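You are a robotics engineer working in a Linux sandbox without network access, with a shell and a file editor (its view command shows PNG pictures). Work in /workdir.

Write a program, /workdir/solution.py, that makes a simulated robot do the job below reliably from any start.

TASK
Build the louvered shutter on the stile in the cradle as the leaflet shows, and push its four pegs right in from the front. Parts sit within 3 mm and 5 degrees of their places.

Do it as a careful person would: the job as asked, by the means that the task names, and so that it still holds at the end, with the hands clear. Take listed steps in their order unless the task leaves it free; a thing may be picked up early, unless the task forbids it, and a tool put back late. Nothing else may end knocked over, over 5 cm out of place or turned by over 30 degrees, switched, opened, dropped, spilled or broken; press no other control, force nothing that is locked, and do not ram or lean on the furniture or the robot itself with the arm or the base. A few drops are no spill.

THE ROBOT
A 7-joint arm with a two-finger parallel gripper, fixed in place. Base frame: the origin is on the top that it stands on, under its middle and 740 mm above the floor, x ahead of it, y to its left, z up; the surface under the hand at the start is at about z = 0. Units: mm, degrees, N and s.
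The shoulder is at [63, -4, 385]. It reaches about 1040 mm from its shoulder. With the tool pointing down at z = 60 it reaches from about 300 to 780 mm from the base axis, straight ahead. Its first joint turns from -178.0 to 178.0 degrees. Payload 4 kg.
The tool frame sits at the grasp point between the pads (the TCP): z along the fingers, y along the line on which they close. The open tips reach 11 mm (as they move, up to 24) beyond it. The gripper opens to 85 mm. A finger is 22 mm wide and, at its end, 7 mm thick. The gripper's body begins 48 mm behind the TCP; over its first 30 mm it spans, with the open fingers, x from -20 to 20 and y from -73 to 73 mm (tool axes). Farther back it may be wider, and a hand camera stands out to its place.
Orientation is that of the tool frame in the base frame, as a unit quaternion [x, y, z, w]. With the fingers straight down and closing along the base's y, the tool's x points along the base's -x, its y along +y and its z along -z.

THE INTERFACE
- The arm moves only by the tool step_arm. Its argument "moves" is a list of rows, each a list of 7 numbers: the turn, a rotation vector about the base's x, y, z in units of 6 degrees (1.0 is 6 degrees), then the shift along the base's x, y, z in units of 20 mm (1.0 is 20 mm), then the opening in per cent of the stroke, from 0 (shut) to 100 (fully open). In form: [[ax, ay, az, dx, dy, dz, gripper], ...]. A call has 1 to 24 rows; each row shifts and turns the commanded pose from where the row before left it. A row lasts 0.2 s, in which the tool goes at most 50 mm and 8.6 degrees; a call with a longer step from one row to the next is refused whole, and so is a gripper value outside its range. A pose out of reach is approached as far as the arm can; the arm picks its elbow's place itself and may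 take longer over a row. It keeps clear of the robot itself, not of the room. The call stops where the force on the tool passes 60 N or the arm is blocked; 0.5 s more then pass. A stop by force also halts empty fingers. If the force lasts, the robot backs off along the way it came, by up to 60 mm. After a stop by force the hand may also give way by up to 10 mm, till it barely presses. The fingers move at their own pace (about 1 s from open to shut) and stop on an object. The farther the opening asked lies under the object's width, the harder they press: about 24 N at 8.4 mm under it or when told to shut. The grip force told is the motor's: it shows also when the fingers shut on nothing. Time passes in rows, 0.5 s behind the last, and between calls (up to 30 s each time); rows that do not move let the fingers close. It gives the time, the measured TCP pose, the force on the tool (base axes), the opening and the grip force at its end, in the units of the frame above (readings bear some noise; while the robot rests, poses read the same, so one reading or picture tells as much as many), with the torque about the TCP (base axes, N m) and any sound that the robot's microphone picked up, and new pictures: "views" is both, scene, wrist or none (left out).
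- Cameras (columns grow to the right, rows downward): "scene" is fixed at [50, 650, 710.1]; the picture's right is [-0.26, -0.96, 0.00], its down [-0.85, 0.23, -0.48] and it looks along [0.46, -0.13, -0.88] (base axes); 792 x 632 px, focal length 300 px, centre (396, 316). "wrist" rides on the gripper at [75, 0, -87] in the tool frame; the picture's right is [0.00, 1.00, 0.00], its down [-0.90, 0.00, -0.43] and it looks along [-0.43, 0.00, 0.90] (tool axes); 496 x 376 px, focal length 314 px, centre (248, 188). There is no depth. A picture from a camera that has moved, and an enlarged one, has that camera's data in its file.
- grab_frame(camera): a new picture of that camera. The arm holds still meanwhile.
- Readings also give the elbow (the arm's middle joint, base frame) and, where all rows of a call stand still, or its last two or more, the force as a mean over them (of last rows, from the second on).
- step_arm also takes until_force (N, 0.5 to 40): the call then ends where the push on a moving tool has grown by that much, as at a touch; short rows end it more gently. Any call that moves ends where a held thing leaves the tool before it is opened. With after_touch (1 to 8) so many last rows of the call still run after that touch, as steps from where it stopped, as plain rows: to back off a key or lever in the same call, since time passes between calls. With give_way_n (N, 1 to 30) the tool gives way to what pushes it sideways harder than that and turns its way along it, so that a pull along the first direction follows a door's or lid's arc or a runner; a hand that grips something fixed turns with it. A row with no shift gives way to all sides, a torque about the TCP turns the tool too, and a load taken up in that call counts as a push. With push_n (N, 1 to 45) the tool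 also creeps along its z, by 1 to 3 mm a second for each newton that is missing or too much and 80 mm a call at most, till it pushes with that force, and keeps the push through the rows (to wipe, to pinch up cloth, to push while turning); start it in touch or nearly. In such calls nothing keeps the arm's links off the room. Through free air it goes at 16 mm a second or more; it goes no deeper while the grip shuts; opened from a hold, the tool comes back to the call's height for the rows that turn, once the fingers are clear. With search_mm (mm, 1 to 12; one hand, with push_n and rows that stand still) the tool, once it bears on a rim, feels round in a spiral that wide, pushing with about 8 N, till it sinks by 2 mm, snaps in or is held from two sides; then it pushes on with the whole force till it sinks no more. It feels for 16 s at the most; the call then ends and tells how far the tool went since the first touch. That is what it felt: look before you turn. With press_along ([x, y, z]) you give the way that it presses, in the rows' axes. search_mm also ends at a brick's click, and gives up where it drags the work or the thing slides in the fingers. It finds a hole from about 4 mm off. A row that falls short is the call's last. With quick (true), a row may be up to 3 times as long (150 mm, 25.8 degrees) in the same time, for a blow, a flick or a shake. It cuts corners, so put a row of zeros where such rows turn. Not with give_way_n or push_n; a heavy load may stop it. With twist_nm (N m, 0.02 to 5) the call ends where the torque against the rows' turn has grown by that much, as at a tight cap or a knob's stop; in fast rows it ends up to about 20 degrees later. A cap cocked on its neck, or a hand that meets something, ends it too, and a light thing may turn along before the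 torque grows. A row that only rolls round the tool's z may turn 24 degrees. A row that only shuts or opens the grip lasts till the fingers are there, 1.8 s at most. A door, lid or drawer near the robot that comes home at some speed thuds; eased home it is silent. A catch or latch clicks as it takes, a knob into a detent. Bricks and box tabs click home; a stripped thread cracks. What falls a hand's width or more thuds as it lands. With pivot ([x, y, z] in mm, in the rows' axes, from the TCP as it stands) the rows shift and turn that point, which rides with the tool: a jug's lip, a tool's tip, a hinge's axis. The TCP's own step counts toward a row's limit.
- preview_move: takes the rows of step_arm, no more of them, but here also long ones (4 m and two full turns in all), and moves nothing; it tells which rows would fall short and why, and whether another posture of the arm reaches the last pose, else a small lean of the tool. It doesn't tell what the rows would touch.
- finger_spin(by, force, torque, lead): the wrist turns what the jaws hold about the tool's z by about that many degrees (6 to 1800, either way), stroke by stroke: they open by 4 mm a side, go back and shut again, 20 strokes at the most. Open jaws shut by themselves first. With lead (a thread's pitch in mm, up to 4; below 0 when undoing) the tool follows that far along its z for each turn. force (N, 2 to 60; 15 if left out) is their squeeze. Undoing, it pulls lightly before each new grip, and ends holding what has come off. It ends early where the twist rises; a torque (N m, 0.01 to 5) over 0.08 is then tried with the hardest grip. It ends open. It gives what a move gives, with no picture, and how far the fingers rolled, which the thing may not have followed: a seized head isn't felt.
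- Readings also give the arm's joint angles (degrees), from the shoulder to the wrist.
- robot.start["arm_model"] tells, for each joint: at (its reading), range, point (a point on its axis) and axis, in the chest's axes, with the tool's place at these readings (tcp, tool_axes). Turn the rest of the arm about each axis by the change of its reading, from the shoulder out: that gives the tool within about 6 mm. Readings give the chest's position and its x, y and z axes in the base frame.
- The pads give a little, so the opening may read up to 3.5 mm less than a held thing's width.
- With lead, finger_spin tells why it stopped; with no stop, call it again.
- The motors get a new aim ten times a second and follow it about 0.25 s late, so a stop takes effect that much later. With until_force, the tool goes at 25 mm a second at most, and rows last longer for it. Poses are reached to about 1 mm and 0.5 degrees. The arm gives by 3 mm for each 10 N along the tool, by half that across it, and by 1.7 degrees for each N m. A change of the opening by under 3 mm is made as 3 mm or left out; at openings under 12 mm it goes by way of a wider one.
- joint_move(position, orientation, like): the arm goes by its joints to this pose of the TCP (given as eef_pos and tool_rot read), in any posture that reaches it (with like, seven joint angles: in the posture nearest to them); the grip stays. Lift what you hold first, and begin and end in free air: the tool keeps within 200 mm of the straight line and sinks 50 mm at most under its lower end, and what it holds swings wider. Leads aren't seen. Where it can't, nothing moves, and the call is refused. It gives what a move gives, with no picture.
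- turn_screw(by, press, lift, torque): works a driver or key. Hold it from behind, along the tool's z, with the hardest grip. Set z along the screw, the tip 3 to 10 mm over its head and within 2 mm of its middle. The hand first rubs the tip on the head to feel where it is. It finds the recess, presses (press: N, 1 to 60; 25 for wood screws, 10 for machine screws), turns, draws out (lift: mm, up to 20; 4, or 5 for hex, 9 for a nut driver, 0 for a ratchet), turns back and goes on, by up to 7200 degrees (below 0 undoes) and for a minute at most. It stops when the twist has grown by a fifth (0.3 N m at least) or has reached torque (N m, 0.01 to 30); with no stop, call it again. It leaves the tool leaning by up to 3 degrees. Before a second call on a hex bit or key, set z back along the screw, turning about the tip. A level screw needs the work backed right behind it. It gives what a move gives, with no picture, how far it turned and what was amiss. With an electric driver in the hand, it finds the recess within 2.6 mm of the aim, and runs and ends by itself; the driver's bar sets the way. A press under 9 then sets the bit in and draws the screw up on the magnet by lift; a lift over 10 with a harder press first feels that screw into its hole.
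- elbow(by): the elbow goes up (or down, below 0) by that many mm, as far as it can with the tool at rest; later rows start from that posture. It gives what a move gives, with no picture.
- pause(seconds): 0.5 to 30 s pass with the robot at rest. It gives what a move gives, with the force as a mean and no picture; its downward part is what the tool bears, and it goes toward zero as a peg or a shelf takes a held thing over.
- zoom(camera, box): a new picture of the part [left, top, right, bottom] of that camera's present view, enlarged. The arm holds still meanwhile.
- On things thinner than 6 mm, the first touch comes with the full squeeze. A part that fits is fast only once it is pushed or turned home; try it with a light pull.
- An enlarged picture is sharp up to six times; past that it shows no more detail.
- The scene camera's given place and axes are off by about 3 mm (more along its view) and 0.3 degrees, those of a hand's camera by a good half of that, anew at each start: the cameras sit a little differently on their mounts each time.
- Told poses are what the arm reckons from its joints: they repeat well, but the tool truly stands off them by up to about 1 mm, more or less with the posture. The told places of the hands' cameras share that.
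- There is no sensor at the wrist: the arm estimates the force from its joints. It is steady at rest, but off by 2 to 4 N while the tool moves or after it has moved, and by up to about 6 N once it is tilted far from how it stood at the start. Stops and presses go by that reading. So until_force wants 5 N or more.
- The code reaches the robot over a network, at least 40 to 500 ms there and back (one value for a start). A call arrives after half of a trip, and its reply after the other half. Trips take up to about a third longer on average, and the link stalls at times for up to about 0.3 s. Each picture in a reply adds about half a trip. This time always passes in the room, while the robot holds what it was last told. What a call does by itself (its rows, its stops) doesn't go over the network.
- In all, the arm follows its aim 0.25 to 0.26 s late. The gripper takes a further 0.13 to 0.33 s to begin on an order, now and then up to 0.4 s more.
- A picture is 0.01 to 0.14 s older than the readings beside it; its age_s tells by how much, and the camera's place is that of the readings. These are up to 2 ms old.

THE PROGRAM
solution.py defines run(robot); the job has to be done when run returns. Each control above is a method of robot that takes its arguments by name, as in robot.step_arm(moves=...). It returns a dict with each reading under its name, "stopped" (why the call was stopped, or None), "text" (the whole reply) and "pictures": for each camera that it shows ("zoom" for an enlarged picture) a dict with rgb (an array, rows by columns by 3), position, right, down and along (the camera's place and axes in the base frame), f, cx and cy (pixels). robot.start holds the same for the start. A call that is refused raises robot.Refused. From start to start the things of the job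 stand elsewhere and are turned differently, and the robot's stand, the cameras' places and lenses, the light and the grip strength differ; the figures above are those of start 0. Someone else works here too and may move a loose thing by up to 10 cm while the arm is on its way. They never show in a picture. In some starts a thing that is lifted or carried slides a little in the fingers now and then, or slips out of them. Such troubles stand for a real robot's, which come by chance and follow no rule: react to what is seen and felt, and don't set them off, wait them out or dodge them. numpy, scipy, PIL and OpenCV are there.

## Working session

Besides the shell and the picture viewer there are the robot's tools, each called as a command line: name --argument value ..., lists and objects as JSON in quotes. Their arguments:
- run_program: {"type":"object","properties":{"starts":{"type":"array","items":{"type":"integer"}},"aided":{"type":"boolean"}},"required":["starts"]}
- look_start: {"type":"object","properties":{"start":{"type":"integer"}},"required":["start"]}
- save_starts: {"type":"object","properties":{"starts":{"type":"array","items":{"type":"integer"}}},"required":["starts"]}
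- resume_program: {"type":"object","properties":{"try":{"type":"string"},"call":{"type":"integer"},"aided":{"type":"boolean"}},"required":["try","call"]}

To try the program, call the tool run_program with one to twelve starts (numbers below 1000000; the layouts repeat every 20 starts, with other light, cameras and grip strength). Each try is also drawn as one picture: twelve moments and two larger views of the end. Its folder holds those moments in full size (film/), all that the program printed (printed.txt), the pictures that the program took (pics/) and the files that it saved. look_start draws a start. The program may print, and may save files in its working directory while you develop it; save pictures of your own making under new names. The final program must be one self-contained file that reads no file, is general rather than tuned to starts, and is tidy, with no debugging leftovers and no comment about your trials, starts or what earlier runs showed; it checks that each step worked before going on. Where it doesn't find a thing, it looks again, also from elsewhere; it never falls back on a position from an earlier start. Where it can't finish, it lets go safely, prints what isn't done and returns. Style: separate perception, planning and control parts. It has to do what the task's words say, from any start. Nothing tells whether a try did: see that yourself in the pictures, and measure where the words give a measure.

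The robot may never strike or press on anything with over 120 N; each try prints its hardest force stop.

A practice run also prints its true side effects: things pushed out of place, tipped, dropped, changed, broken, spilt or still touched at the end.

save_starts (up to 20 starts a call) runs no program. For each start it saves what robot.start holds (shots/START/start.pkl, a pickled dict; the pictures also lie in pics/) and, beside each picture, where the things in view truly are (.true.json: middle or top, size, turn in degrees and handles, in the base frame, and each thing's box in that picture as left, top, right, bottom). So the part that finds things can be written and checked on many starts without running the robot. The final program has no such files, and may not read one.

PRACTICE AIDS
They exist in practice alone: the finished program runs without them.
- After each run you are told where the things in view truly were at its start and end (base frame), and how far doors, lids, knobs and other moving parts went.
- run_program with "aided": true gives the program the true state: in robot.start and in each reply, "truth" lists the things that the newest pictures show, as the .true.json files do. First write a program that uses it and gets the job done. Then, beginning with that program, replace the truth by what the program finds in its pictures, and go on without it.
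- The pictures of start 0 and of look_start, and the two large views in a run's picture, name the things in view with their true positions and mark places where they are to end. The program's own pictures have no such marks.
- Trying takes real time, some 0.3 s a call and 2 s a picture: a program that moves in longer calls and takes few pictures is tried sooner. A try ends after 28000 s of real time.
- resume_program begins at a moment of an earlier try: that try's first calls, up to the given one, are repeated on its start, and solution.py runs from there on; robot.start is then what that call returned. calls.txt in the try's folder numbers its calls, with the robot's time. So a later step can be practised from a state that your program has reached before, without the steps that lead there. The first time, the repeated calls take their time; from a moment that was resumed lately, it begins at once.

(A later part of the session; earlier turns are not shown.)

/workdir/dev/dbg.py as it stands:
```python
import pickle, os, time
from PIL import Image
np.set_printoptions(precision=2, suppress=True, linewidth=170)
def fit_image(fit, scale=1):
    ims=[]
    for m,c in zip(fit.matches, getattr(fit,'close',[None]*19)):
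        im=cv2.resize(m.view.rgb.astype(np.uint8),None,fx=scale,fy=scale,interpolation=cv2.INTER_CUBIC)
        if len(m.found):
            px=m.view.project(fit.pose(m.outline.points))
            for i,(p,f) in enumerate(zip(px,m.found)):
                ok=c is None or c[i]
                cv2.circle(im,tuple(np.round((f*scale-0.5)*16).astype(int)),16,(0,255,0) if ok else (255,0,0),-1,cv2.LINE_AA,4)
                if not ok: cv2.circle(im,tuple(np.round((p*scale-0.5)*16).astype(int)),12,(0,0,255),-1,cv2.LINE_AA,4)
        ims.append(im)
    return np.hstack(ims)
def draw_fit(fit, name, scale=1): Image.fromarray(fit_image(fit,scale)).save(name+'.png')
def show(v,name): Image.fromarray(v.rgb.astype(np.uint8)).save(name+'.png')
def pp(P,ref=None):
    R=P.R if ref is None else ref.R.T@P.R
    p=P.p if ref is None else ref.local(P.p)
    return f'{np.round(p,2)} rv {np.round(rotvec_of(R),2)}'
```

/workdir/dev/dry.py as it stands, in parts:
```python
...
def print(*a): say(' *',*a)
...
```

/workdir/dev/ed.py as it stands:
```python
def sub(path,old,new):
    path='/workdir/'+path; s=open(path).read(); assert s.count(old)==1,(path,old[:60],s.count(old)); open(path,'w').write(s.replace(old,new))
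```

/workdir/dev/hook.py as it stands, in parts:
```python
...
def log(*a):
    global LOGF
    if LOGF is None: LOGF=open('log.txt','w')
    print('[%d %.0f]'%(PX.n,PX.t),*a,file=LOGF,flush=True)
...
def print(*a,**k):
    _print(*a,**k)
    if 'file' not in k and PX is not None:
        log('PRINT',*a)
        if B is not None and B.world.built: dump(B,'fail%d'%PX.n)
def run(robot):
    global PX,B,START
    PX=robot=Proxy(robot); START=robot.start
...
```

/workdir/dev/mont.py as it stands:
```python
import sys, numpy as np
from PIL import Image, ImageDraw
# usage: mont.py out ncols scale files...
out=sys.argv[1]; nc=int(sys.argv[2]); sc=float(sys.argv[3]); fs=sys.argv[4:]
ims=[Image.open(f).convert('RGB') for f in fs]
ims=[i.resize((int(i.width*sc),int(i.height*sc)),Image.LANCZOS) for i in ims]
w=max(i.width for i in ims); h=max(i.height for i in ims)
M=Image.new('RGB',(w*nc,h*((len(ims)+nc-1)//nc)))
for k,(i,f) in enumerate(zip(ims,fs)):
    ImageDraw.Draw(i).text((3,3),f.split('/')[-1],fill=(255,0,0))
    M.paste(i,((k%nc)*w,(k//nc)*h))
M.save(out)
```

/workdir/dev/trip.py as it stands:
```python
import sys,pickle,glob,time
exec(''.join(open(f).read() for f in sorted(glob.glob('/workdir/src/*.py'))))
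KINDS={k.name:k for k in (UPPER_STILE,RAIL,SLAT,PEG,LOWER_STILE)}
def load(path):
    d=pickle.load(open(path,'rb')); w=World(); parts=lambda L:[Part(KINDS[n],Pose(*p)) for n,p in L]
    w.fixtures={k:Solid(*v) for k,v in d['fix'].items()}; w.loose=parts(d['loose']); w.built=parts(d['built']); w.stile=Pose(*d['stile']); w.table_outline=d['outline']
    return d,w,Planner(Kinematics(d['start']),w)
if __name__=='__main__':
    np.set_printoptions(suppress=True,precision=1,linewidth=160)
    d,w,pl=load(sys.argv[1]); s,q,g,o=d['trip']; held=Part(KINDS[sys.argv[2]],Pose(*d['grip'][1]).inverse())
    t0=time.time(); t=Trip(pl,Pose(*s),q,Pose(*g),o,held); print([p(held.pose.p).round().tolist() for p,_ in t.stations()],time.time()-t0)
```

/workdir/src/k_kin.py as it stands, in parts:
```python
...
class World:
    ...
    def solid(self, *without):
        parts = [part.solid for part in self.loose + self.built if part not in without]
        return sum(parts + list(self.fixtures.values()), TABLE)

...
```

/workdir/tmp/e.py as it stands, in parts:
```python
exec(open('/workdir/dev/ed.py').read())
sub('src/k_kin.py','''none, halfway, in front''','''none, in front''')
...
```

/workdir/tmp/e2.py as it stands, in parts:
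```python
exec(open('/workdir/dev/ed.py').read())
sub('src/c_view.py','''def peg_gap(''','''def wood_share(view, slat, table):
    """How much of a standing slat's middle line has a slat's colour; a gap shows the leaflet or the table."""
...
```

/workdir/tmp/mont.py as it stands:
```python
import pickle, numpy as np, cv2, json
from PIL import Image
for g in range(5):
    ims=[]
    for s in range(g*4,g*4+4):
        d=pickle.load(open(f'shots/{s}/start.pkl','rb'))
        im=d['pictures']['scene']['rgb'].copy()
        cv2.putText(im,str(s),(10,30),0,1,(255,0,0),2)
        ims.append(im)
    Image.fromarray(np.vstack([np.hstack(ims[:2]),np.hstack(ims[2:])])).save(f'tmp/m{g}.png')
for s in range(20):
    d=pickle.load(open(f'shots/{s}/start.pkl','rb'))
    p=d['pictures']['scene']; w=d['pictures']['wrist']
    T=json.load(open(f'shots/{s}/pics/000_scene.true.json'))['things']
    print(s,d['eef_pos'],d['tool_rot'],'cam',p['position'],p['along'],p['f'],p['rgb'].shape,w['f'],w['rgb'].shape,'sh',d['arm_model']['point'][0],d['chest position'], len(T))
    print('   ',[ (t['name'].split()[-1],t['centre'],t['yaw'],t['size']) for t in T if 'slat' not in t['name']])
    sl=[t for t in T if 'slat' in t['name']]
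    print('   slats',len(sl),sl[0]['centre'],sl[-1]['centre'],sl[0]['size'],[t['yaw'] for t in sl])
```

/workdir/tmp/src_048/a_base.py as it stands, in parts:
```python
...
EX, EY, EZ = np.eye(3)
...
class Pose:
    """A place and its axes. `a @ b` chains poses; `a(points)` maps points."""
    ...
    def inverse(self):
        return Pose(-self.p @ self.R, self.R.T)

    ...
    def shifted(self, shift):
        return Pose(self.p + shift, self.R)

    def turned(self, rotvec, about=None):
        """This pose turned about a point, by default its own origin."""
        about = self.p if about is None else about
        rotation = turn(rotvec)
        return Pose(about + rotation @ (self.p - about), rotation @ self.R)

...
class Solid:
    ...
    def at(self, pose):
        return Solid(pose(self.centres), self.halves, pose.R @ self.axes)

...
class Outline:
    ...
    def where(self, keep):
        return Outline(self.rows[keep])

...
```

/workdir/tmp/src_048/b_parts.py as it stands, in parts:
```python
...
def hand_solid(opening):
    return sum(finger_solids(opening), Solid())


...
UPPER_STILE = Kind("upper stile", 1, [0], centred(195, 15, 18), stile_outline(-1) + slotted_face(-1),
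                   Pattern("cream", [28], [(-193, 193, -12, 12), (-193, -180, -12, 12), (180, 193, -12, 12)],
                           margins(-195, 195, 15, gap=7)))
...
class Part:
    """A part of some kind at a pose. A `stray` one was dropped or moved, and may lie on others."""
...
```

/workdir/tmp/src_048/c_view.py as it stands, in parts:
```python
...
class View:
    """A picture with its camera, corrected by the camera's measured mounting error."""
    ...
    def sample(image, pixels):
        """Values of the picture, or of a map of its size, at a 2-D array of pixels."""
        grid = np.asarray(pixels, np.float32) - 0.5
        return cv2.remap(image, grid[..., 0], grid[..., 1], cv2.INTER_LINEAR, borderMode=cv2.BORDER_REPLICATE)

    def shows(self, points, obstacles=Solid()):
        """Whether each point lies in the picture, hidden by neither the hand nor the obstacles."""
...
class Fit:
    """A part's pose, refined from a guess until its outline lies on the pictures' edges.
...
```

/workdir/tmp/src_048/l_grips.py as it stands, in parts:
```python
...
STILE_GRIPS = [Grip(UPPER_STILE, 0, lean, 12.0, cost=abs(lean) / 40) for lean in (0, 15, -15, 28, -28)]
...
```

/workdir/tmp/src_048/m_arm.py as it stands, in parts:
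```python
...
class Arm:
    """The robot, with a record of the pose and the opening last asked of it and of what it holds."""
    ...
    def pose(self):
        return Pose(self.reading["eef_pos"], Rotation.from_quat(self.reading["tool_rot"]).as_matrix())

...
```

```bash
cd /workdir; ls runs/049_start87/pics | grep -E "^(4[89]|5[0-7])[0-9].*png" | tr '\n' ' '; R=runs/049_start87; python3 dev/mont.py tmp/m87.png 2 1.6 $R/pics/489_wrist.png $R/pics/491_wrist.png $(ls $R/pics/5[0-4]*_wrist.png | head -4)
```

```text
482_wrist.png 489_wrist.png 491_wrist.png 515_wrist.png 517_wrist.png 538_wrist.png 541_wrist.png 549_wrist.png 551_wrist.png 554_wrist.png 560_wrist.png 563_wrist.png 567_wrist.png 570_wrist.png 573_wrist.png 575_wrist.png 577_wrist.png 579_wrist.png 
```

View /workdir/tmp/m87.png

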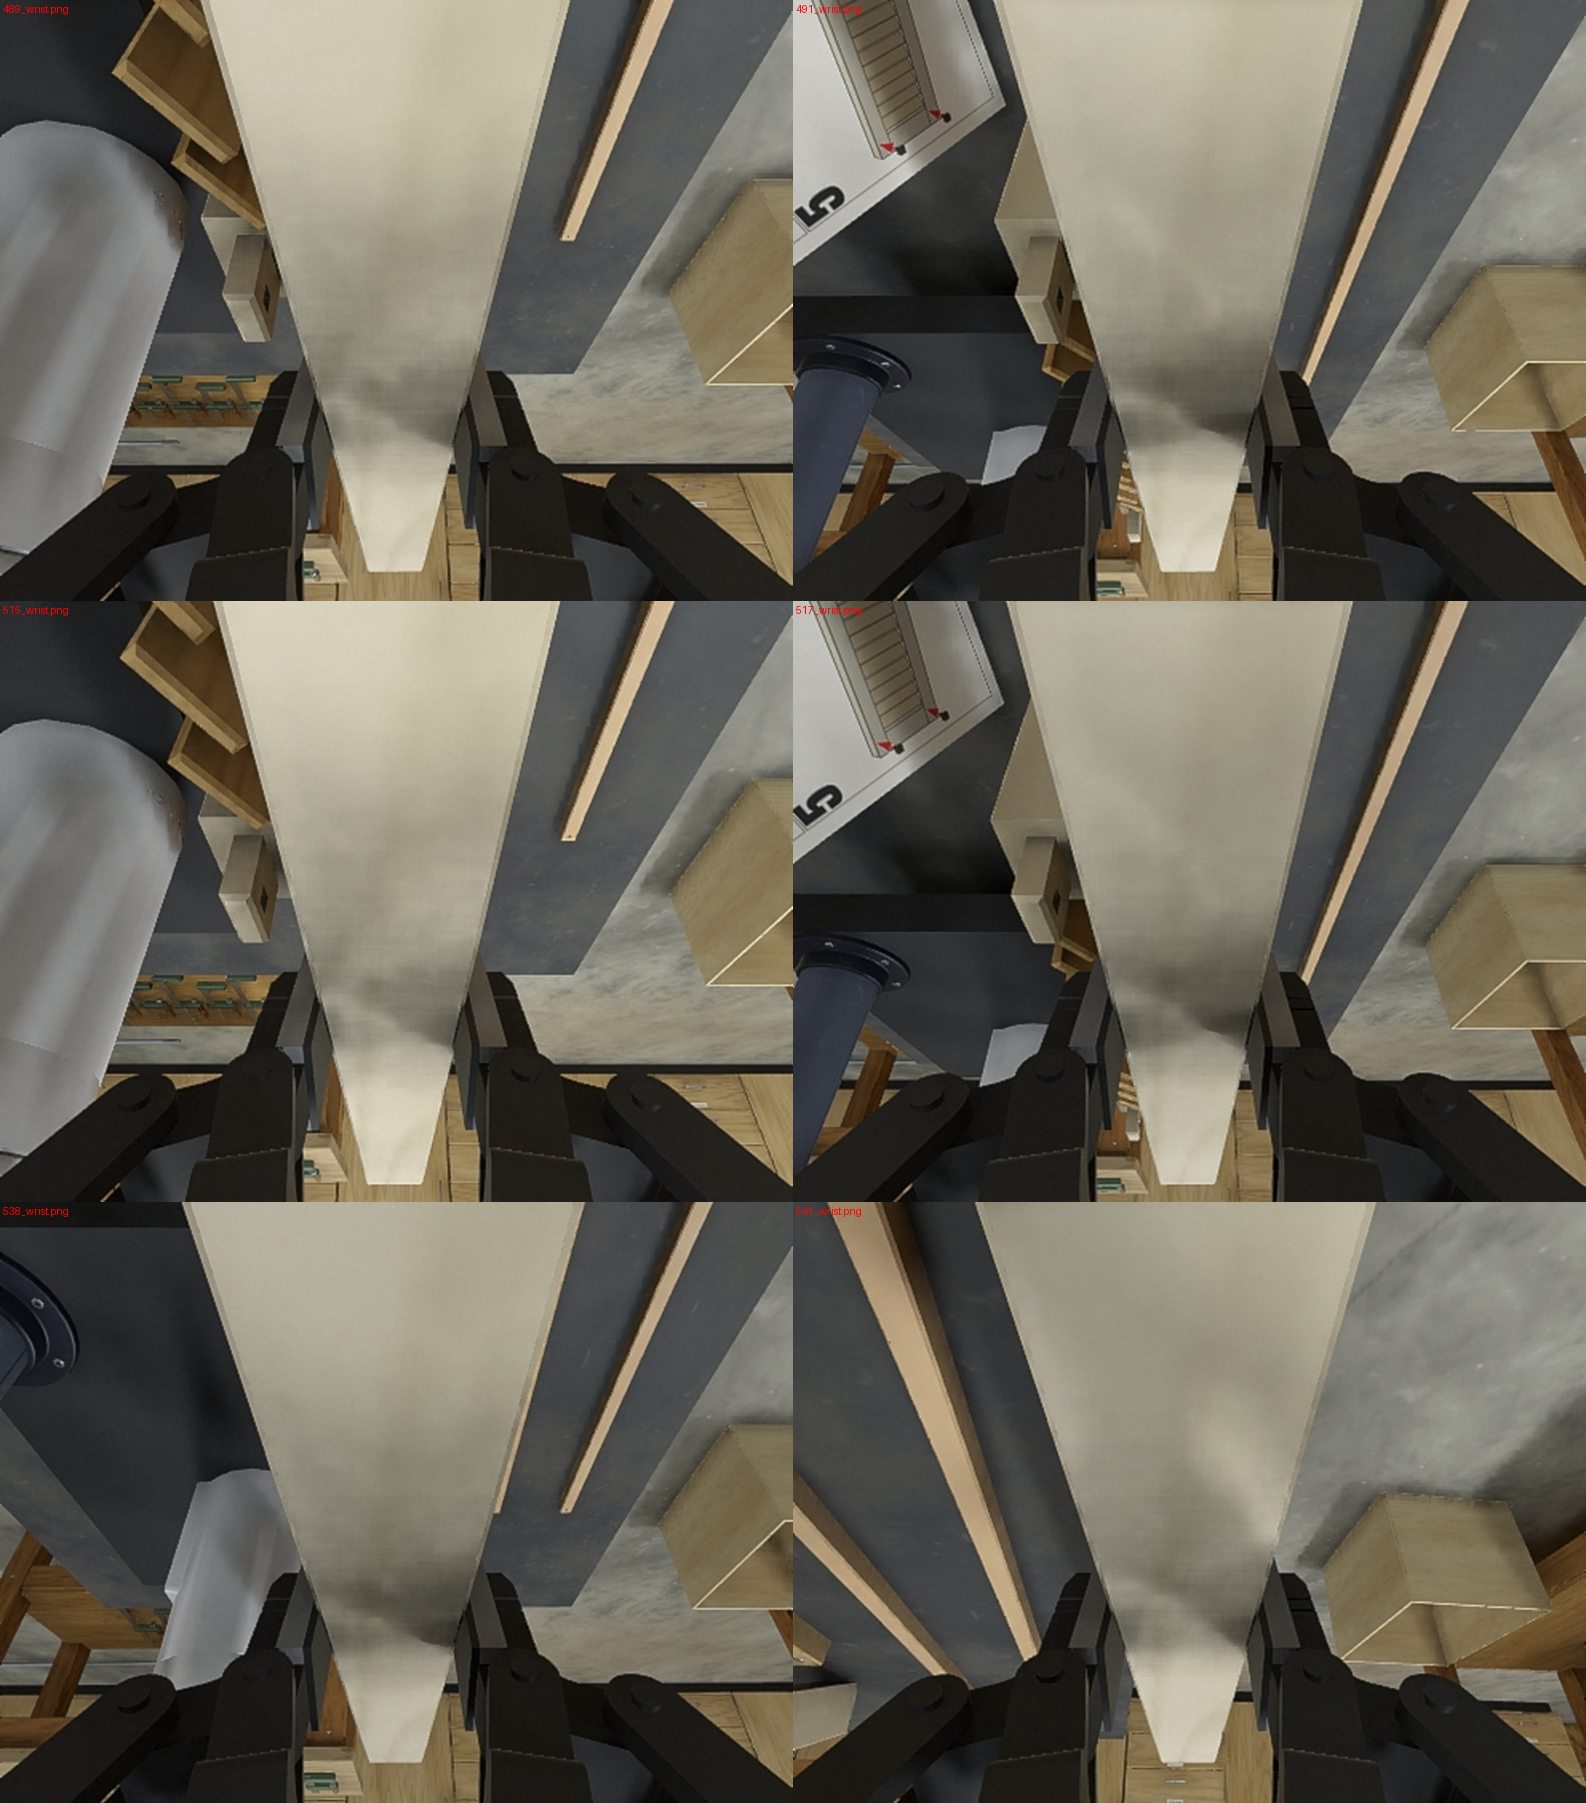

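```bash
cd /workdir; python3 - <<'E'
import glob,re
for f in sorted(glob.glob('runs/*/log.txt')):
    L=open(f).read().split('\n'); out=[]
    on=False
    for l in L:
        if '===== upper stile' in l: on=True
        if '===== peg 1' in l: on=False
        if not on: continue
        m=re.search(r'lower_stile (\S+)',l)
        if m: out.append(m[1])
        m=re.search(r'fit held upper stile \[(.*?)\] rv \[(.*?)\] sup (\S+) end (\S+)',l)
        if m and out and not out[-1].startswith('t'): out.append('t%s'%m[2].split()[1])
        if 'PRINT upper' in l: out.append('t!'+l.split('stile: ')[1][:28])
    n=sum(not o.startswith('t') for o in out)
    if n>1 and int(f[5:8])>=25: print(f[5:-8],' '.join(out)[:260])
E
echo; python3 - <<'E'
import glob,re
import collections
c=collections.Counter()
for f in sorted(glob.glob('/workdir/runs/*/log.txt')):
    if int(f.split('/')[3][:3])<25: continue
    v=re.findall(r'lower_stile (\S+)',open(f).read())
    if v: c[len(v)==1]+=1
print(c)
s=[]
for f in sorted(glob.glob('/workdir/runs/*/log.txt')):
    if int(f.split('/')[3][:3])<40: continue
    for m in re.finditer(r'fit lying upper stile .*sup (\S+) end (\S+)',open(f).read()): s.append(float(m[1]))
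print(sorted(s))
s=[]
for f in sorted(glob.glob('/workdir/runs/*/log.txt')):
    if int(f.split('/')[3][:3])<40: continue
    for m in re.finditer(r'fit held upper stile .*sup (\S+) end (\S+)',open(f).read()): s.append((float(m[1]),float(m[2])))
print(sorted(s)[:30],len(s))
E
```

```text
026_start7 t!the upper stile is not where t!the upper stile is not where t!the upper stile is not where 11.5 11.4 11.3 t-0.23 -0.8
027_start21 25.8 25.7 -0.8
027_start27 12.1 11.9 11.9 t-0.35 11.5 11.4 11.5 t-0.1 25.0 25.5 21.6 22.1 22.3 20.2 21.6 t-4.44 26.1 28.7 28.7 28.6 28.9 28.5 28.4 t!the upper stile does not go  0.6
030_start34 32.1 32.3 32.5 32.3 32.3 27.5 28.0 t!the upper stile does not go  0.1
031_start43 12.3 12.4 12.2 t-0.96 1.0
039_start62 5.1 9.7 9.5 t-0.17 0.2
039_start66 29.0 28.7 1.8
048_start68 13.5 13.1 13.1 t-0.55 1.5
048_start74 28.2 28.9 31.0 31.0 31.1 31.2 31.2 t!the upper stile does not go  t!the upper stile slipped out  -0.6
048_start80 27.3 27.4 0.4
049_start86 12.9 8.3 12.9 t-0.37 -0.1
049_start87 8.1 11.7 11.3 t1.8 19.3 18.3 18.2 t!the upper stile does not go  t!the upper stile is not where t!the upper stile is not where t!the upper stile is not where t!no way to take the upper sti t!no way to take the upper sti t!no way to take the upper sti t!no way 
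049_start88 8.9 12.9 13.0 t-0.64 0.4
049_start90 11.0 -0.3

Counter({True: 50, False: 15})
[0.06, 0.18, 0.21, 0.54, 0.58, 0.6, 0.61, 0.65, 0.66, 0.66, 0.69, 0.7, 0.72, 0.85, 0.86, 0.88, 0.88, 0.89, 0.9, 0.93, 0.94, 0.94, 0.95, 0.96, 0.97, 0.97, 0.97, 0.97, 0.97, 0.99, 0.99, 0.99, 0.99, 1.0, 1.0, 1.0, 1.0, 1.0, 1.0, 1.0]
[(0.86, 1.0), (0.91, 1.0), (0.91, 1.0), (0.92, 1.0), (0.93, 1.0), (0.93, 1.0), (0.94, 1.0), (0.95, 0.84), (0.95, 1.0), (0.95, 1.0), (0.95, 1.0), (0.96, 1.0), (0.96, 1.0), (0.97, 1.0), (0.97, 1.0), (0.97, 1.0), (0.98, 1.0), (0.98, 1.0), (0.98, 1.0), (0.98, 1.0), (0.98, 1.0), (0.98, 1.0), (0.98, 1.0), (0.98, 1.0), (0.98, 1.0), (0.98, 1.0), (0.98, 1.0), (0.98, 1.0), (0.99, 1.0), (0.99, 1.0)] 58
```

```bash
cd /workdir; cat runs/049_start85/pics/497_wrist.json; echo; grep -n "def fit_image" -A22 dev/*.py | head -40; cat dev/build.sh; tail -8 runs/049_start85/calls.txt | cut -c1-200
```

```text
{"position": [348.6, -23.9, 299.6], "right": [0.706, -0.7082, -0.0035], "down": [-0.4214, -0.4241, 0.8017], "along": [-0.5692, -0.5644, -0.5978], "f": 314.3, "cx": 248.0, "cy": 188.0, "age_s": 0.025}
dev/dbg.py:4:def fit_image(fit, scale=1):
dev/dbg.py-5-    ims=[]
dev/dbg.py-6-    for m,c in zip(fit.matches, getattr(fit,'close',[None]*19)):
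dev/dbg.py-7-        im=cv2.resize(m.view.rgb.astype(np.uint8),None,fx=scale,fy=scale,interpolation=cv2.INTER_CUBIC)
dev/dbg.py-8-        if len(m.found):
dev/dbg.py-9-            px=m.view.project(fit.pose(m.outline.points))
dev/dbg.py-10-            for i,(p,f) in enumerate(zip(px,m.found)):
dev/dbg.py-11-                ok=c is None or c[i]
dev/dbg.py-12-                cv2.circle(im,tuple(np.round((f*scale-0.5)*16).astype(int)),16,(0,255,0) if ok else (255,0,0),-1,cv2.LINE_AA,4)
dev/dbg.py-13-                if not ok: cv2.circle(im,tuple(np.round((p*scale-0.5)*16).astype(int)),12,(0,0,255),-1,cv2.LINE_AA,4)
dev/dbg.py-14-        ims.append(im)
dev/dbg.py-15-    return np.hstack(ims)
dev/dbg.py-16-def draw_fit(fit, name, scale=1): Image.fromarray(fit_image(fit,scale)).save(name+'.png')
dev/dbg.py-17-def show(v,name): Image.fromarray(v.rgb.astype(np.uint8)).save(name+'.png')
dev/dbg.py-18-def pp(P,ref=None):
dev/dbg.py-19-    R=P.R if ref is None else ref.R.T@P.R
dev/dbg.py-20-    p=P.p if ref is None else ref.local(P.p)
dev/dbg.py-21-    return f'{np.round(p,2)} rv {np.round(rotvec_of(R),2)}'
#!/bin/bash
# usage: build.sh final | build.sh 'python lines'
cd /workdir
if [ "$1" = final ]; then cat src/*.py > solution.py; else (cat src/*.py dev/dbg.py; echo "$PRE"; cat dev/hook.py; echo "$1"; shift; for f in "$@"; do cat $f; done) > solution.py; fi
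python3 -c "exec(compile(open('/workdir/solution.py').read(),'solution.py','exec'))"
438 914.7 s grab_frame
439 917.4 s step_arm
440 919.3 s step_arm
441 921.0 s step_arm
442 922.3 s step_arm
443 925.4 s joint_move
444 928.0 s joint_move
445 928.4 s grab_frame
```

```bash
cd /workdir; cat > tmp/h85.py <<'E'
import json
exec(open('/workdir/dev/trip.py').read().split("if __name__")[0]); exec(open('/workdir/dev/dbg.py').read())
from PIL import Image
np.set_printoptions(suppress=True,precision=2,linewidth=160)
d,w,pl=load('/workdir/runs/049_start85/ck_upperstile.pkl')
def pic(n):
    j=json.load(open(f'/workdir/runs/049_start85/pics/{n}_wrist.json')); j['rgb']=np.array(Image.open(f'/workdir/runs/049_start85/pics/{n}_wrist.png').convert('RGB')); return j
st=d['start']; p0=Pose(st['eef_pos'],Rotation.from_quat(st['tool_rot']).as_matrix()); cam=p0.inverse()@View(st['pictures']['wrist']).told
mount=Pose(*d['mount']); print('mount',pp(mount))
P=pic(497); tool=View(P).told@cam.inverse(); print(tool.p,tool.z)
v=View(P,mount,hand_solid(30.1).at(tool))
w.loose=[p for p in w.loose if p.kind is not UPPER_STILE]
ims=[]
for g in STILE_GRIPS:
    held=Part(UPPER_STILE,g.closed.inverse())
    closing = np.abs(held.pose.R[1]) > 0.5
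    freedom = (*np.where(closing, 0.3, [0.2, 2, 2]), *np.where(closing, 3, 0.45))
    f=Fit([v],UPPER_STILE,tool@held.pose,freedom,(4,1.5,0.7),w.solid())
    print(round(f.support,2),round(f.end_support,2),f.count,pp(f.pose,tool@held.pose),(tool@held.pose).x)
    if abs((tool@held.pose).x[2])<0.1: draw_fit(f,'/workdir/tmp/h85',2)
E
OMP_NUM_THREADS=1 python3 tmp/h85.py
```

```text
mount [-1.54  0.15 -2.21] rv [ 0.05  0.49 -0.05]
[271.89 -99.4  257.83] [-0.33 -0.33 -0.88]
0.26 1.0 11 [-0.   -0.35  1.58] rv [ 0.25 -8.72 -0.83] [ 0.63  0.63 -0.47]
0.05 1.0 2 [ 0.    0.21 -3.75] rv [-0.1  -6.25 -0.38] [ 0.52  0.52 -0.68]
0.31 1.0 16 [0.   0.06 3.36] rv [-0.05  1.7  -0.93] [ 0.69  0.69 -0.22]
0.0 0.0 0 [0. 0. 0.] rv [0. 0. 0.] [ 0.4   0.4  -0.83]
0.95 1.0 114 [-0.04  0.83 -1.65] rv [-0.26  0.21  0.42] [0.71 0.71 0.  ]
```

```bash
cd /workdir; cat >> tmp/h85.py <<'E'
g=STILE_GRIPS[4]
rng=np.random.default_rng(0)
for k in range(16):
    held=Part(UPPER_STILE,g.closed.inverse().shifted(rng.normal(size=3)*0.5*[1,0,1]))
    out=[]
    for swing in (0,4,-4,8,-8):
        guess=tool@held.pose.turned(swing*EY,8*EZ)
        f=Fit([v],UPPER_STILE,guess,freedom,(4,1.5,0.7),w.solid()); out.append((round(f.support,2),round(float(f.end_support),2)))
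    print(out)
E
OMP_NUM_THREADS=1 python3 tmp/h85.py | tail -16
```

```text
[(0.95, 1.0), (0.99, 1.0), (0.95, 1.0), (0.47, 0.11), (0.92, 1.0)]
[(0.95, 1.0), (0.99, 1.0), (0.96, 1.0), (0.46, 0.11), (0.97, 1.0)]
[(0.93, 1.0), (0.97, 1.0), (0.94, 1.0), (0.48, 0.11), (0.94, 1.0)]
[(0.96, 1.0), (0.99, 1.0), (0.93, 1.0), (0.48, 0.11), (0.41, 0.11)]
[(0.99, 1.0), (0.99, 1.0), (0.93, 1.0), (0.46, 0.11), (0.42, 0.11)]
[(0.98, 1.0), (0.99, 1.0), (0.94, 1.0), (0.48, 0.11), (0.42, 0.11)]
[(0.94, 1.0), (0.98, 1.0), (0.96, 1.0), (0.47, 0.11), (0.93, 1.0)]
[(0.93, 1.0), (0.98, 1.0), (0.95, 1.0), (0.47, 0.11), (0.98, 1.0)]
[(0.93, 1.0), (0.97, 1.0), (0.95, 1.0), (0.48, 0.11), (0.98, 1.0)]
[(0.94, 1.0), (0.99, 1.0), (0.93, 1.0), (0.45, 0.11), (0.98, 1.0)]
[(0.94, 1.0), (0.99, 1.0), (0.94, 1.0), (0.48, 0.11), (0.42, 0.11)]
[(0.94, 1.0), (0.98, 1.0), (0.96, 1.0), (0.46, 0.11), (0.93, 1.0)]
[(0.96, 1.0), (0.99, 1.0), (0.93, 1.0), (0.45, 0.11), (0.93, 1.0)]
[(0.93, 1.0), (0.98, 1.0), (0.96, 1.0), (0.42, 0.11), (0.98, 1.0)]
[(0.93, 1.0), (0.97, 1.0), (0.95, 1.0), (0.47, 0.11), (0.98, 1.0)]
[(0.96, 1.0), (0.99, 1.0), (0.93, 1.0), (0.47, 0.11), (0.98, 1.0)]
```

View /workdir/tmp/h85.png

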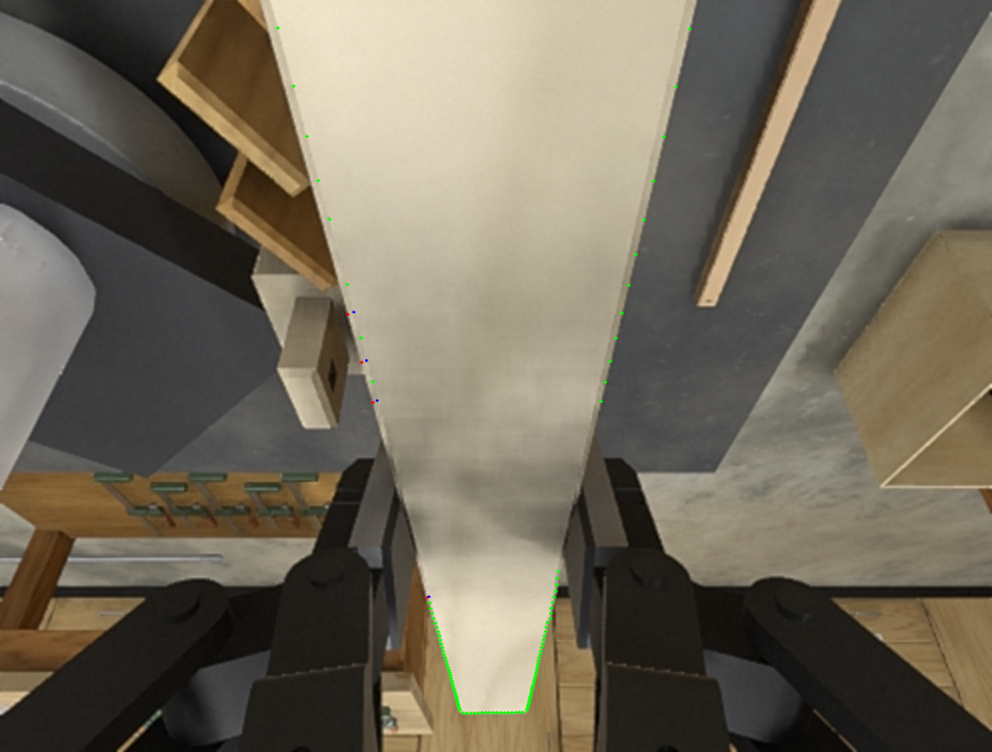

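```bash
cd /workdir; cp -r src tmp/src_049; python3 - <<'E'
exec(open('/workdir/dev/ed.py').read())
sub('src/c_view.py','''        grid = np.asarray(pixels, np.float32) - 0.5
        return cv2.remap''','''        grid = np.asarray(pixels, np.float32) - 0.5
        if not grid.size:
            return np.zeros(grid.shape[:2] + image.shape[2:], np.float32)
        return cv2.remap''')
sub('dev/hook.py',"""        log('PRINT',*a)
""","""        log('PRINT',*a)
        import sys
        if sys.exc_info()[0] not in (None,Setback): log('EXCEPTION',traceback.format_exc())
""")
E
cat >> tmp/h85.py <<'E'
held=Part(UPPER_STILE,g.closed.inverse())
for swing in (13, -13, 19, -19, 26, -26, 34, -34):
    f=Fit([v],UPPER_STILE,tool@held.pose.turned(swing*EY,8*EZ),freedom,(4,1.5,0.7),w.solid()); print(swing,f.support,f.count,f.merit)
E
OMP_NUM_THREADS=1 python3 tmp/h85.py | tail -8; sed -n 1,229p src/a_base.py | sed -n '/^class Solid/,/^class Outline/p'; sed -n '/^class World/,/^class Planner/p' src/k_kin.py; cat src/n_look.py | sed -n '/def view_ends/,/^$/p'
cat > tmp/logheld.py <<'E'
_fh=fit_held
def fit_held(views,held,tool,ob):
    log('HELD',pp(held.pose),'tool',pp(tool),'pic',pp(views[0].told@B.arm.camera.inverse(),tool))
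    return _fh(views,held,tool,ob)
E
dev/build.sh "RESUME=('/workdir/runs/049_start85/ck_upperstile.pkl','upper stile'); UNTIL='peg 1'" tmp/logheld.py; sed -n 426,432p runs/049_start85/calls.txt
```

```text
13 0.10256410256410256 12 1.360323886639676
-13 0.37254901960784315 19 14.156862745098039
19 0.0 0 0.0
-19 0.3333333333333333 16 10.666666666666666
26 0.0 0 0.0
-26 0.27906976744186046 12 6.697674418604651
34 0.0 0 0.0
-34 0.11363636363636363 5 1.1363636363636362
class Solid:
    """A union of boxes, each with its middle, half sizes and axes."""

    def __init__(self, centres=(), halves=(), axes=()):
        self.centres, self.halves = np.reshape(centres, (-1, 3)), np.reshape(halves, (-1, 3))
        self.axes = np.reshape(axes, (-1, 3, 3))

    @staticmethod
    def box(xs, ys, zs):
        spans = np.array([xs, ys, zs], float)
        return Solid(spans.mean(axis=1), np.ptp(spans, axis=1) / 2, np.eye(3))

    def __add__(self, other):
        return Solid(np.vstack([self.centres, other.centres]), np.vstack([self.halves, other.halves]),
                     np.concatenate([self.axes, other.axes]))

    def at(self, pose):
        return Solid(pose(self.centres), self.halves, pose.R @ self.axes)

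    def grown(self, margin):
        return Solid(self.centres, self.halves + margin, self.axes)

    def near(self, point, radius):
        keep = self._distances(point[None])[:, 0] < radius
        return Solid(self.centres[keep], self.halves[keep], self.axes[keep])

    def _local(self, points):
        return (points[None] - self.centres[:, None]) @ self.axes

    def _distances(self, points):
        beyond = np.abs(self._local(points)) - self.halves[:, None]
        outside = np.maximum(beyond, 0)
        return np.sqrt(np.einsum("ijk,ijk->ij", outside, outside)) + np.minimum(beyond.max(axis=2), 0)

    def distance(self, points):
        """How far each point lies outside the solid; below zero if inside."""
        return self._distances(points).min(axis=0, initial=1e3)

    def _free_share(self, starts, ends):
        """The share of each straight way that lies before the solid."""
        start = self._local(starts)
        run = self._local(ends) - start
        run[np.abs(run) < 1e-9] = 1e-9
        first, second = (-self.halves[:, None] - start) / run, (self.halves[:, None] - start) / run
        enters, leaves = np.minimum(first, second).max(axis=2), np.maximum(first, second).min(axis=2)
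        return np.where((enters < leaves) & (leaves > 0), enters, 1.0).min(axis=0, initial=1.0)

    def hides(self, eye, points):
        """Whether the solid stands between the eye and each point."""
        return self._free_share(eye[None], points) < 1

    def top_under(self, points, ceiling):
        """The height of the solid's top, or of the table, at each point's place."""
        ground = points * [1, 1, 0]
        return ceiling * (1 - self._free_share(ground + ceiling * EZ, ground))

    def corners(self):
        signs = np.array(list(itertools.product((-1, 1), repeat=3)))
        return self.centres[:, None] + (signs * self.halves[:, None]) @ self.axes.transpose(0, 2, 1)

    def skin(self, spacing):
        """Points all over the surface."""
        clouds = []
        for centre, half, axes in zip(self.centres, self.halves, self.axes):
            ticks = [np.linspace(-1, 1, int(np.ceil(2 * h / spacing)) + 1) for h in half]
            grid = np.stack(np.meshgrid(*ticks), axis=-1).reshape(-1, 3)
            clouds.append(centre + (grid[np.abs(grid).max(axis=1) == 1] * half) @ axes.T)
        return np.vstack(clouds)


class Outline:
class World:
    """What is known to stand where: fixtures by name, loose parts, and parts that are built in."""

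    def __init__(self):
        self.fixtures = {}
        self.loose, self.built = [], []
        self.last_seen = {}
        self.stile = None
        self.table_outline = None

    def solid(self, *without):
        parts = [part.solid for part in self.loose + self.built if part not in without]
        return sum(parts + list(self.fixtures.values()), TABLE)

    def shutter(self):
        """All that has been built on the lower stile."""
        return sum([part.solid for part in self.built[1:]], Solid())

    def lose(self, part):
        """Notes that a part is no longer known to be where it was."""
        self.loose, self.built = ([other for other in parts if other is not part] for parts in (self.loose, self.built))
        self.last_seen[part.kind] = part.pose.p * [1, 1, 0]

    def all_of(self, kind):
        return [part for part in self.loose if part.kind is kind]

    @property
    def stage(self):
        """The upper stile while it lies on the table, where slats are laid across it to be gripped anew."""
        return next(iter(self.all_of(UPPER_STILE)), None)

    def built_of(self, kind):
        return [part for part in self.built if part.kind is kind]

    def slat_in(self, slot):
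        """Whether a slat was put in the slot with this number."""
        places = [self.stile.local(slat.pose.p)[0] for slat in self.built_of(SLAT)]
        return 0 <= slot < len(SLOT_X) and any(abs(x - SLOT_X[slot]) < 10 for x in places)

    def peg_in(self, stile, mortise):
        """The peg that was put in this hole, or None."""
        seat = peg_seat(stile, mortise)
        return next((peg for peg in self.built_of(PEG) if np.linalg.norm(peg.pose.p - seat.p) < 50), None)

    def missing(self, kind, held):
        """How many parts of this kind are neither built in, nor held, nor known to lie somewhere."""
        return kind.count - [part.kind for part in self.loose + self.built + [held] if part].count(kind)

    def lookalikes(self, kind):
        """The known solids that could be taken for a part of this kind, or hide it."""
        cradle = Solid() if kind is PEG else self.fixtures["cradle"] + self.built[0].solid
        return sum([part.solid for part in self.loose], self.shutter() + STAND + self.fixtures["leaflet"] + cradle)

    def mark_table(self):
        """Takes the area between the things that stand on the table as safe to lay parts on."""
        things = sum([part.solid for part in self.loose], self.fixtures["cradle"] + STAND)
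        self.table_outline = ConvexHull(things.corners().reshape(-1, 3)[:, :2]).equations

    def overhang(self, points):
        """How far each point lies outside that area; below zero if inside."""
        return (points[..., :2] @ self.table_outline[:, :2].T + self.table_outline[:, 2]).max(axis=-1)


class Planner:
    def view_ends(self, part):
        """Close views of a long part's two ends."""
        return [view for end in (-1, 1) for view in self.look_at(part.pose(end * part.kind.half[0] * EX), 240)]

426 885.4 s step_arm
427 887.0 s step_arm
428 887.4 s grab_frame
429 889.7 s joint_move
430 891.6 s step_arm
431 891.9 s grab_frame
432 898.7 s joint_move
```

resume_program --try "049_start85" --call 428

```text
start 85: the program ran to its end; ended at 959 s after 33 calls; force stops 0; side effects: none; picture: runs/050_start85/film.png
truly, at the start (base frame, mm): upper shutter stile middle [-1.0, -242.0, 18.0], turned 142.0 degrees; tenoned shutter rail middle [660.0, 146.0, 15.0], turned 41.0 degrees; tenoned shutter rail middle [745.0, 235.0, 15.0], turned 13.0 degrees; louver slat middle [216.0, -334.0, 13.0], turned 59.0 degrees; louver slat middle [237.0, -254.0, 15.0], turned 45.0 degrees; louver slat middle [306.0, -228.0, 15.0], turned 39.0 degrees; louver slat middle [347.0, -144.0, 15.0], turned 47.0 degrees; louver slat middle [399.0, -118.0, 15.0], turned 42.0 degrees; louver slat middle [429.0, -68.0, 15.0], turned 45.0 degrees; louver slat middle [474.0, -31.0, 15.0], turned 44.0 degrees; louver slat middle [538.0, -14.0, 15.0], turned 44.0 degrees; louver slat middle [578.0, 49.0, 15.0], turned 51.0 degrees; louver slat middle [614.0, 93.0, 15.0], turned 44.0 degrees; square walnut peg middle [401.0, 242.0, 8.0], turned 69.0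 degrees; square walnut peg middle [425.0, 282.0, 8.0], turned 38.0 degrees; square walnut peg middle [521.0, 220.0, 8.0], turned 67.0 degrees
truly, at the end (base frame, mm): upper shutter stile middle [336.0, 32.0, 196.0], turned -135.0 degrees; tenoned shutter rail middle [214.0, -90.0, 116.0], turned 45.0 degrees; tenoned shutter rail middle [458.0, 153.0, 116.0], turned -135.0 degrees; louver slat middle [244.0, -61.0, 116.0], turned -100.0 degrees; louver slat middle [264.0, -40.0, 116.0], turned -100.0 degrees; louver slat middle [285.0, -20.0, 116.0], turned -100.0 degrees; louver slat middle [305.0, 1.0, 116.0], turned -100.0 degrees; louver slat middle [326.0, 22.0, 116.0], turned -100.0 degrees; louver slat middle [346.0, 42.0, 116.0], turned -100.0 degrees; louver slat middle [387.0, 83.0, 116.0], turned 80.0 degrees; louver slat middle [367.0, 62.0, 116.0], turned -100.0 degrees; louver slat middle [428.0, 124.0, 116.0], turned -100.0 degrees; louver slat middle [408.0, 104.0, 116.0], turned 80.0 degrees; square walnut peg middle [401.0, 242.0, 8.0], turned 69.0 degrees; square walnut peg middle [425.0, 282.0, 8.0], turned 38.0 degrees; square walnut peg middle [521.0, 220.0, 8.0], turned 67.0 degrees
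calls 463 time 957.9
```

```bash
cd /workdir; cut -c1-220 runs/050_start85/log.txt | grep -v wood
```

```text
[430 884] ===== upper stile
[440 911] fit lying upper stile [ 1.08 -0.67 -0.  ] rv [ 0.    0.   -0.29] sup 0.74 end 0.98 n 305
[441 914] feel 0.0 err [ 0.3 -0.3  0. ] F [-1.4 -0.4  0.5] T [0.24, 0.03, -0.04]
[442 916] opening 0 -> 30.1 grip 26.1
[447 924] HELD [ 3.92  0.   21.02] rv [174.65   0.   -43.55] tool [272.6 -99.6 258.4] rv [152.91  63.   -37.97] pic [-0.17 -1.2   0.29] rv [0.15 0.12 0.14]
[447 924] fit held upper stile [ 0.    1.6  -3.18] rv [-0.64  0.5   0.14] sup 0.80 end 1.00 n 96
[447 924] fit built rail [-0.22 -0.02 -1.2 ] rv [-0.04  0.    0.  ] sup 0.89 end 0.89 n 57
[449 928] HELD [ 5.42 -1.6  23.82] rv [174.2    0.03 -42.63] tool [515.9 142.3 258. ] rv [152.25  63.38 -37.89] pic [-0.31 -1.39 -0.01] rv [0.11 0.03 0.07]
[449 928] fit held upper stile [-0.02  0.61  1.91] rv [-0.14 -0.4   0.21] sup 0.93 end 1.00 n 111
[449 928] fit built rail [-0.07 -0.96 -1.15] rv [0.05 0.   0.  ] sup 0.89 end 0.91 n 74
[458 952] STOP stopped in row 11: the force on the tool changed by as much as was asked; the commanded pose now lies on the row's line, as far along as the tool got F [-1.4, 1.5, -0.4]
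[459 953] STOP stopped in row 3: the force on the tool changed by as much as was asked; the commanded pose now lies on the row's line, as far along as the tool got F [-1.4, -0.5, -2.8]
[460 955] feel 1.1 err [-0.5 -1.1  1. ] F [-0.9  0.2  1.9] T [0.15, 0.15, 0.1]
[460 955] lower_stile -0.9
[461 956] opening 35.1 -> 34.7 grip 0.0
[463 958] PRINT calls 463 time 957.9
```

```bash
cd /workdir; cat > tmp/logheld.py <<'E'
_view=Arm.view
def view(s,points=None):
    before=s.pose
    r=s.robot.grab_frame(camera='wrist'); t=View(r['pictures']['wrist']).told@s.camera.inverse()
    log('V1',[k for k in r],'pic',pp(t,before))
    r2=s.robot.pause(seconds=1.0); p2=Pose(r2["eef_pos"], Rotation.from_quat(r2["tool_rot"]).as_matrix())
    r=s.robot.grab_frame(camera='wrist'); t2=View(r['pictures']['wrist']).told@s.camera.inverse()
    log('V2 pause',pp(p2,before),'pic',pp(t2,p2),'aim',pp(s.aim,p2),r2['tool_rot'])
    return _view(s,points)
Arm.view=view
E
dev/build.sh "RESUME=('/workdir/runs/049_start85/ck_upperstile.pkl','upper stile'); UNTIL='peg 1'" tmp/logheld.py
```

```text
(no output)
```

resume_program --try "049_start85" --call 428

```text
start 85: the program ran to its end; ended at 1183 s after 179 calls; force stops 0; side effects: none; picture: runs/051_start85/film.png
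truly, at the start (base frame, mm): upper shutter stile middle [-1.0, -242.0, 18.0], turned 142.0 degrees; tenoned shutter rail middle [660.0, 146.0, 15.0], turned 41.0 degrees; tenoned shutter rail middle [745.0, 235.0, 15.0], turned 13.0 degrees; louver slat middle [216.0, -334.0, 13.0], turned 59.0 degrees; louver slat middle [237.0, -254.0, 15.0], turned 45.0 degrees; louver slat middle [306.0, -228.0, 15.0], turned 39.0 degrees; louver slat middle [347.0, -144.0, 15.0], turned 47.0 degrees; louver slat middle [399.0, -118.0, 15.0], turned 42.0 degrees; louver slat middle [429.0, -68.0, 15.0], turned 45.0 degrees; louver slat middle [474.0, -31.0, 15.0], turned 44.0 degrees; louver slat middle [538.0, -14.0, 15.0], turned 44.0 degrees; louver slat middle [578.0, 49.0, 15.0], turned 51.0 degrees; louver slat middle [614.0, 93.0, 15.0], turned 44.0 degrees; square walnut peg middle [401.0, 242.0, 8.0], turned 69.0 degrees; square walnut peg middle [425.0, 282.0, 8.0], turned 38.0 degrees; square walnut peg middle [521.0, 220.0, 8.0], turned 67.0 degrees
truly, at the end (base frame, mm): upper shutter stile middle [336.0, 31.0, 196.0], turned -135.0 degrees; tenoned shutter rail middle [214.0, -90.0, 116.0], turned 45.0 degrees; tenoned shutter rail middle [458.0, 153.0, 116.0], turned -135.0 degrees; louver slat middle [243.0, -61.0, 116.0], turned -100.0 degrees; louver slat middle [264.0, -40.0, 116.0], turned -100.0 degrees; louver slat middle [284.0, -20.0, 116.0], turned -100.0 degrees; louver slat middle [305.0, 0.0, 116.0], turned -100.0 degrees; louver slat middle [325.0, 21.0, 116.0], turned -100.0 degrees; louver slat middle [346.0, 42.0, 116.0], turned -100.0 degrees; louver slat middle [387.0, 83.0, 116.0], turned 80.0 degrees; louver slat middle [366.0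, 62.0, 116.0], turned -100.0 degrees; louver slat middle [428.0, 124.0, 116.0], turned -100.0 degrees; louver slat middle [408.0, 103.0, 116.0], turned 80.0 degrees; square walnut peg middle [401.0, 242.0, 8.0], turned 69.0 degrees; square walnut peg middle [425.0, 282.0, 8.0], turned 38.0 degrees; square walnut peg middle [521.0, 220.0, 8.0], turned 67.0 degrees
upper stile: the upper stile does not go on
calls 609 time 1182.1
```

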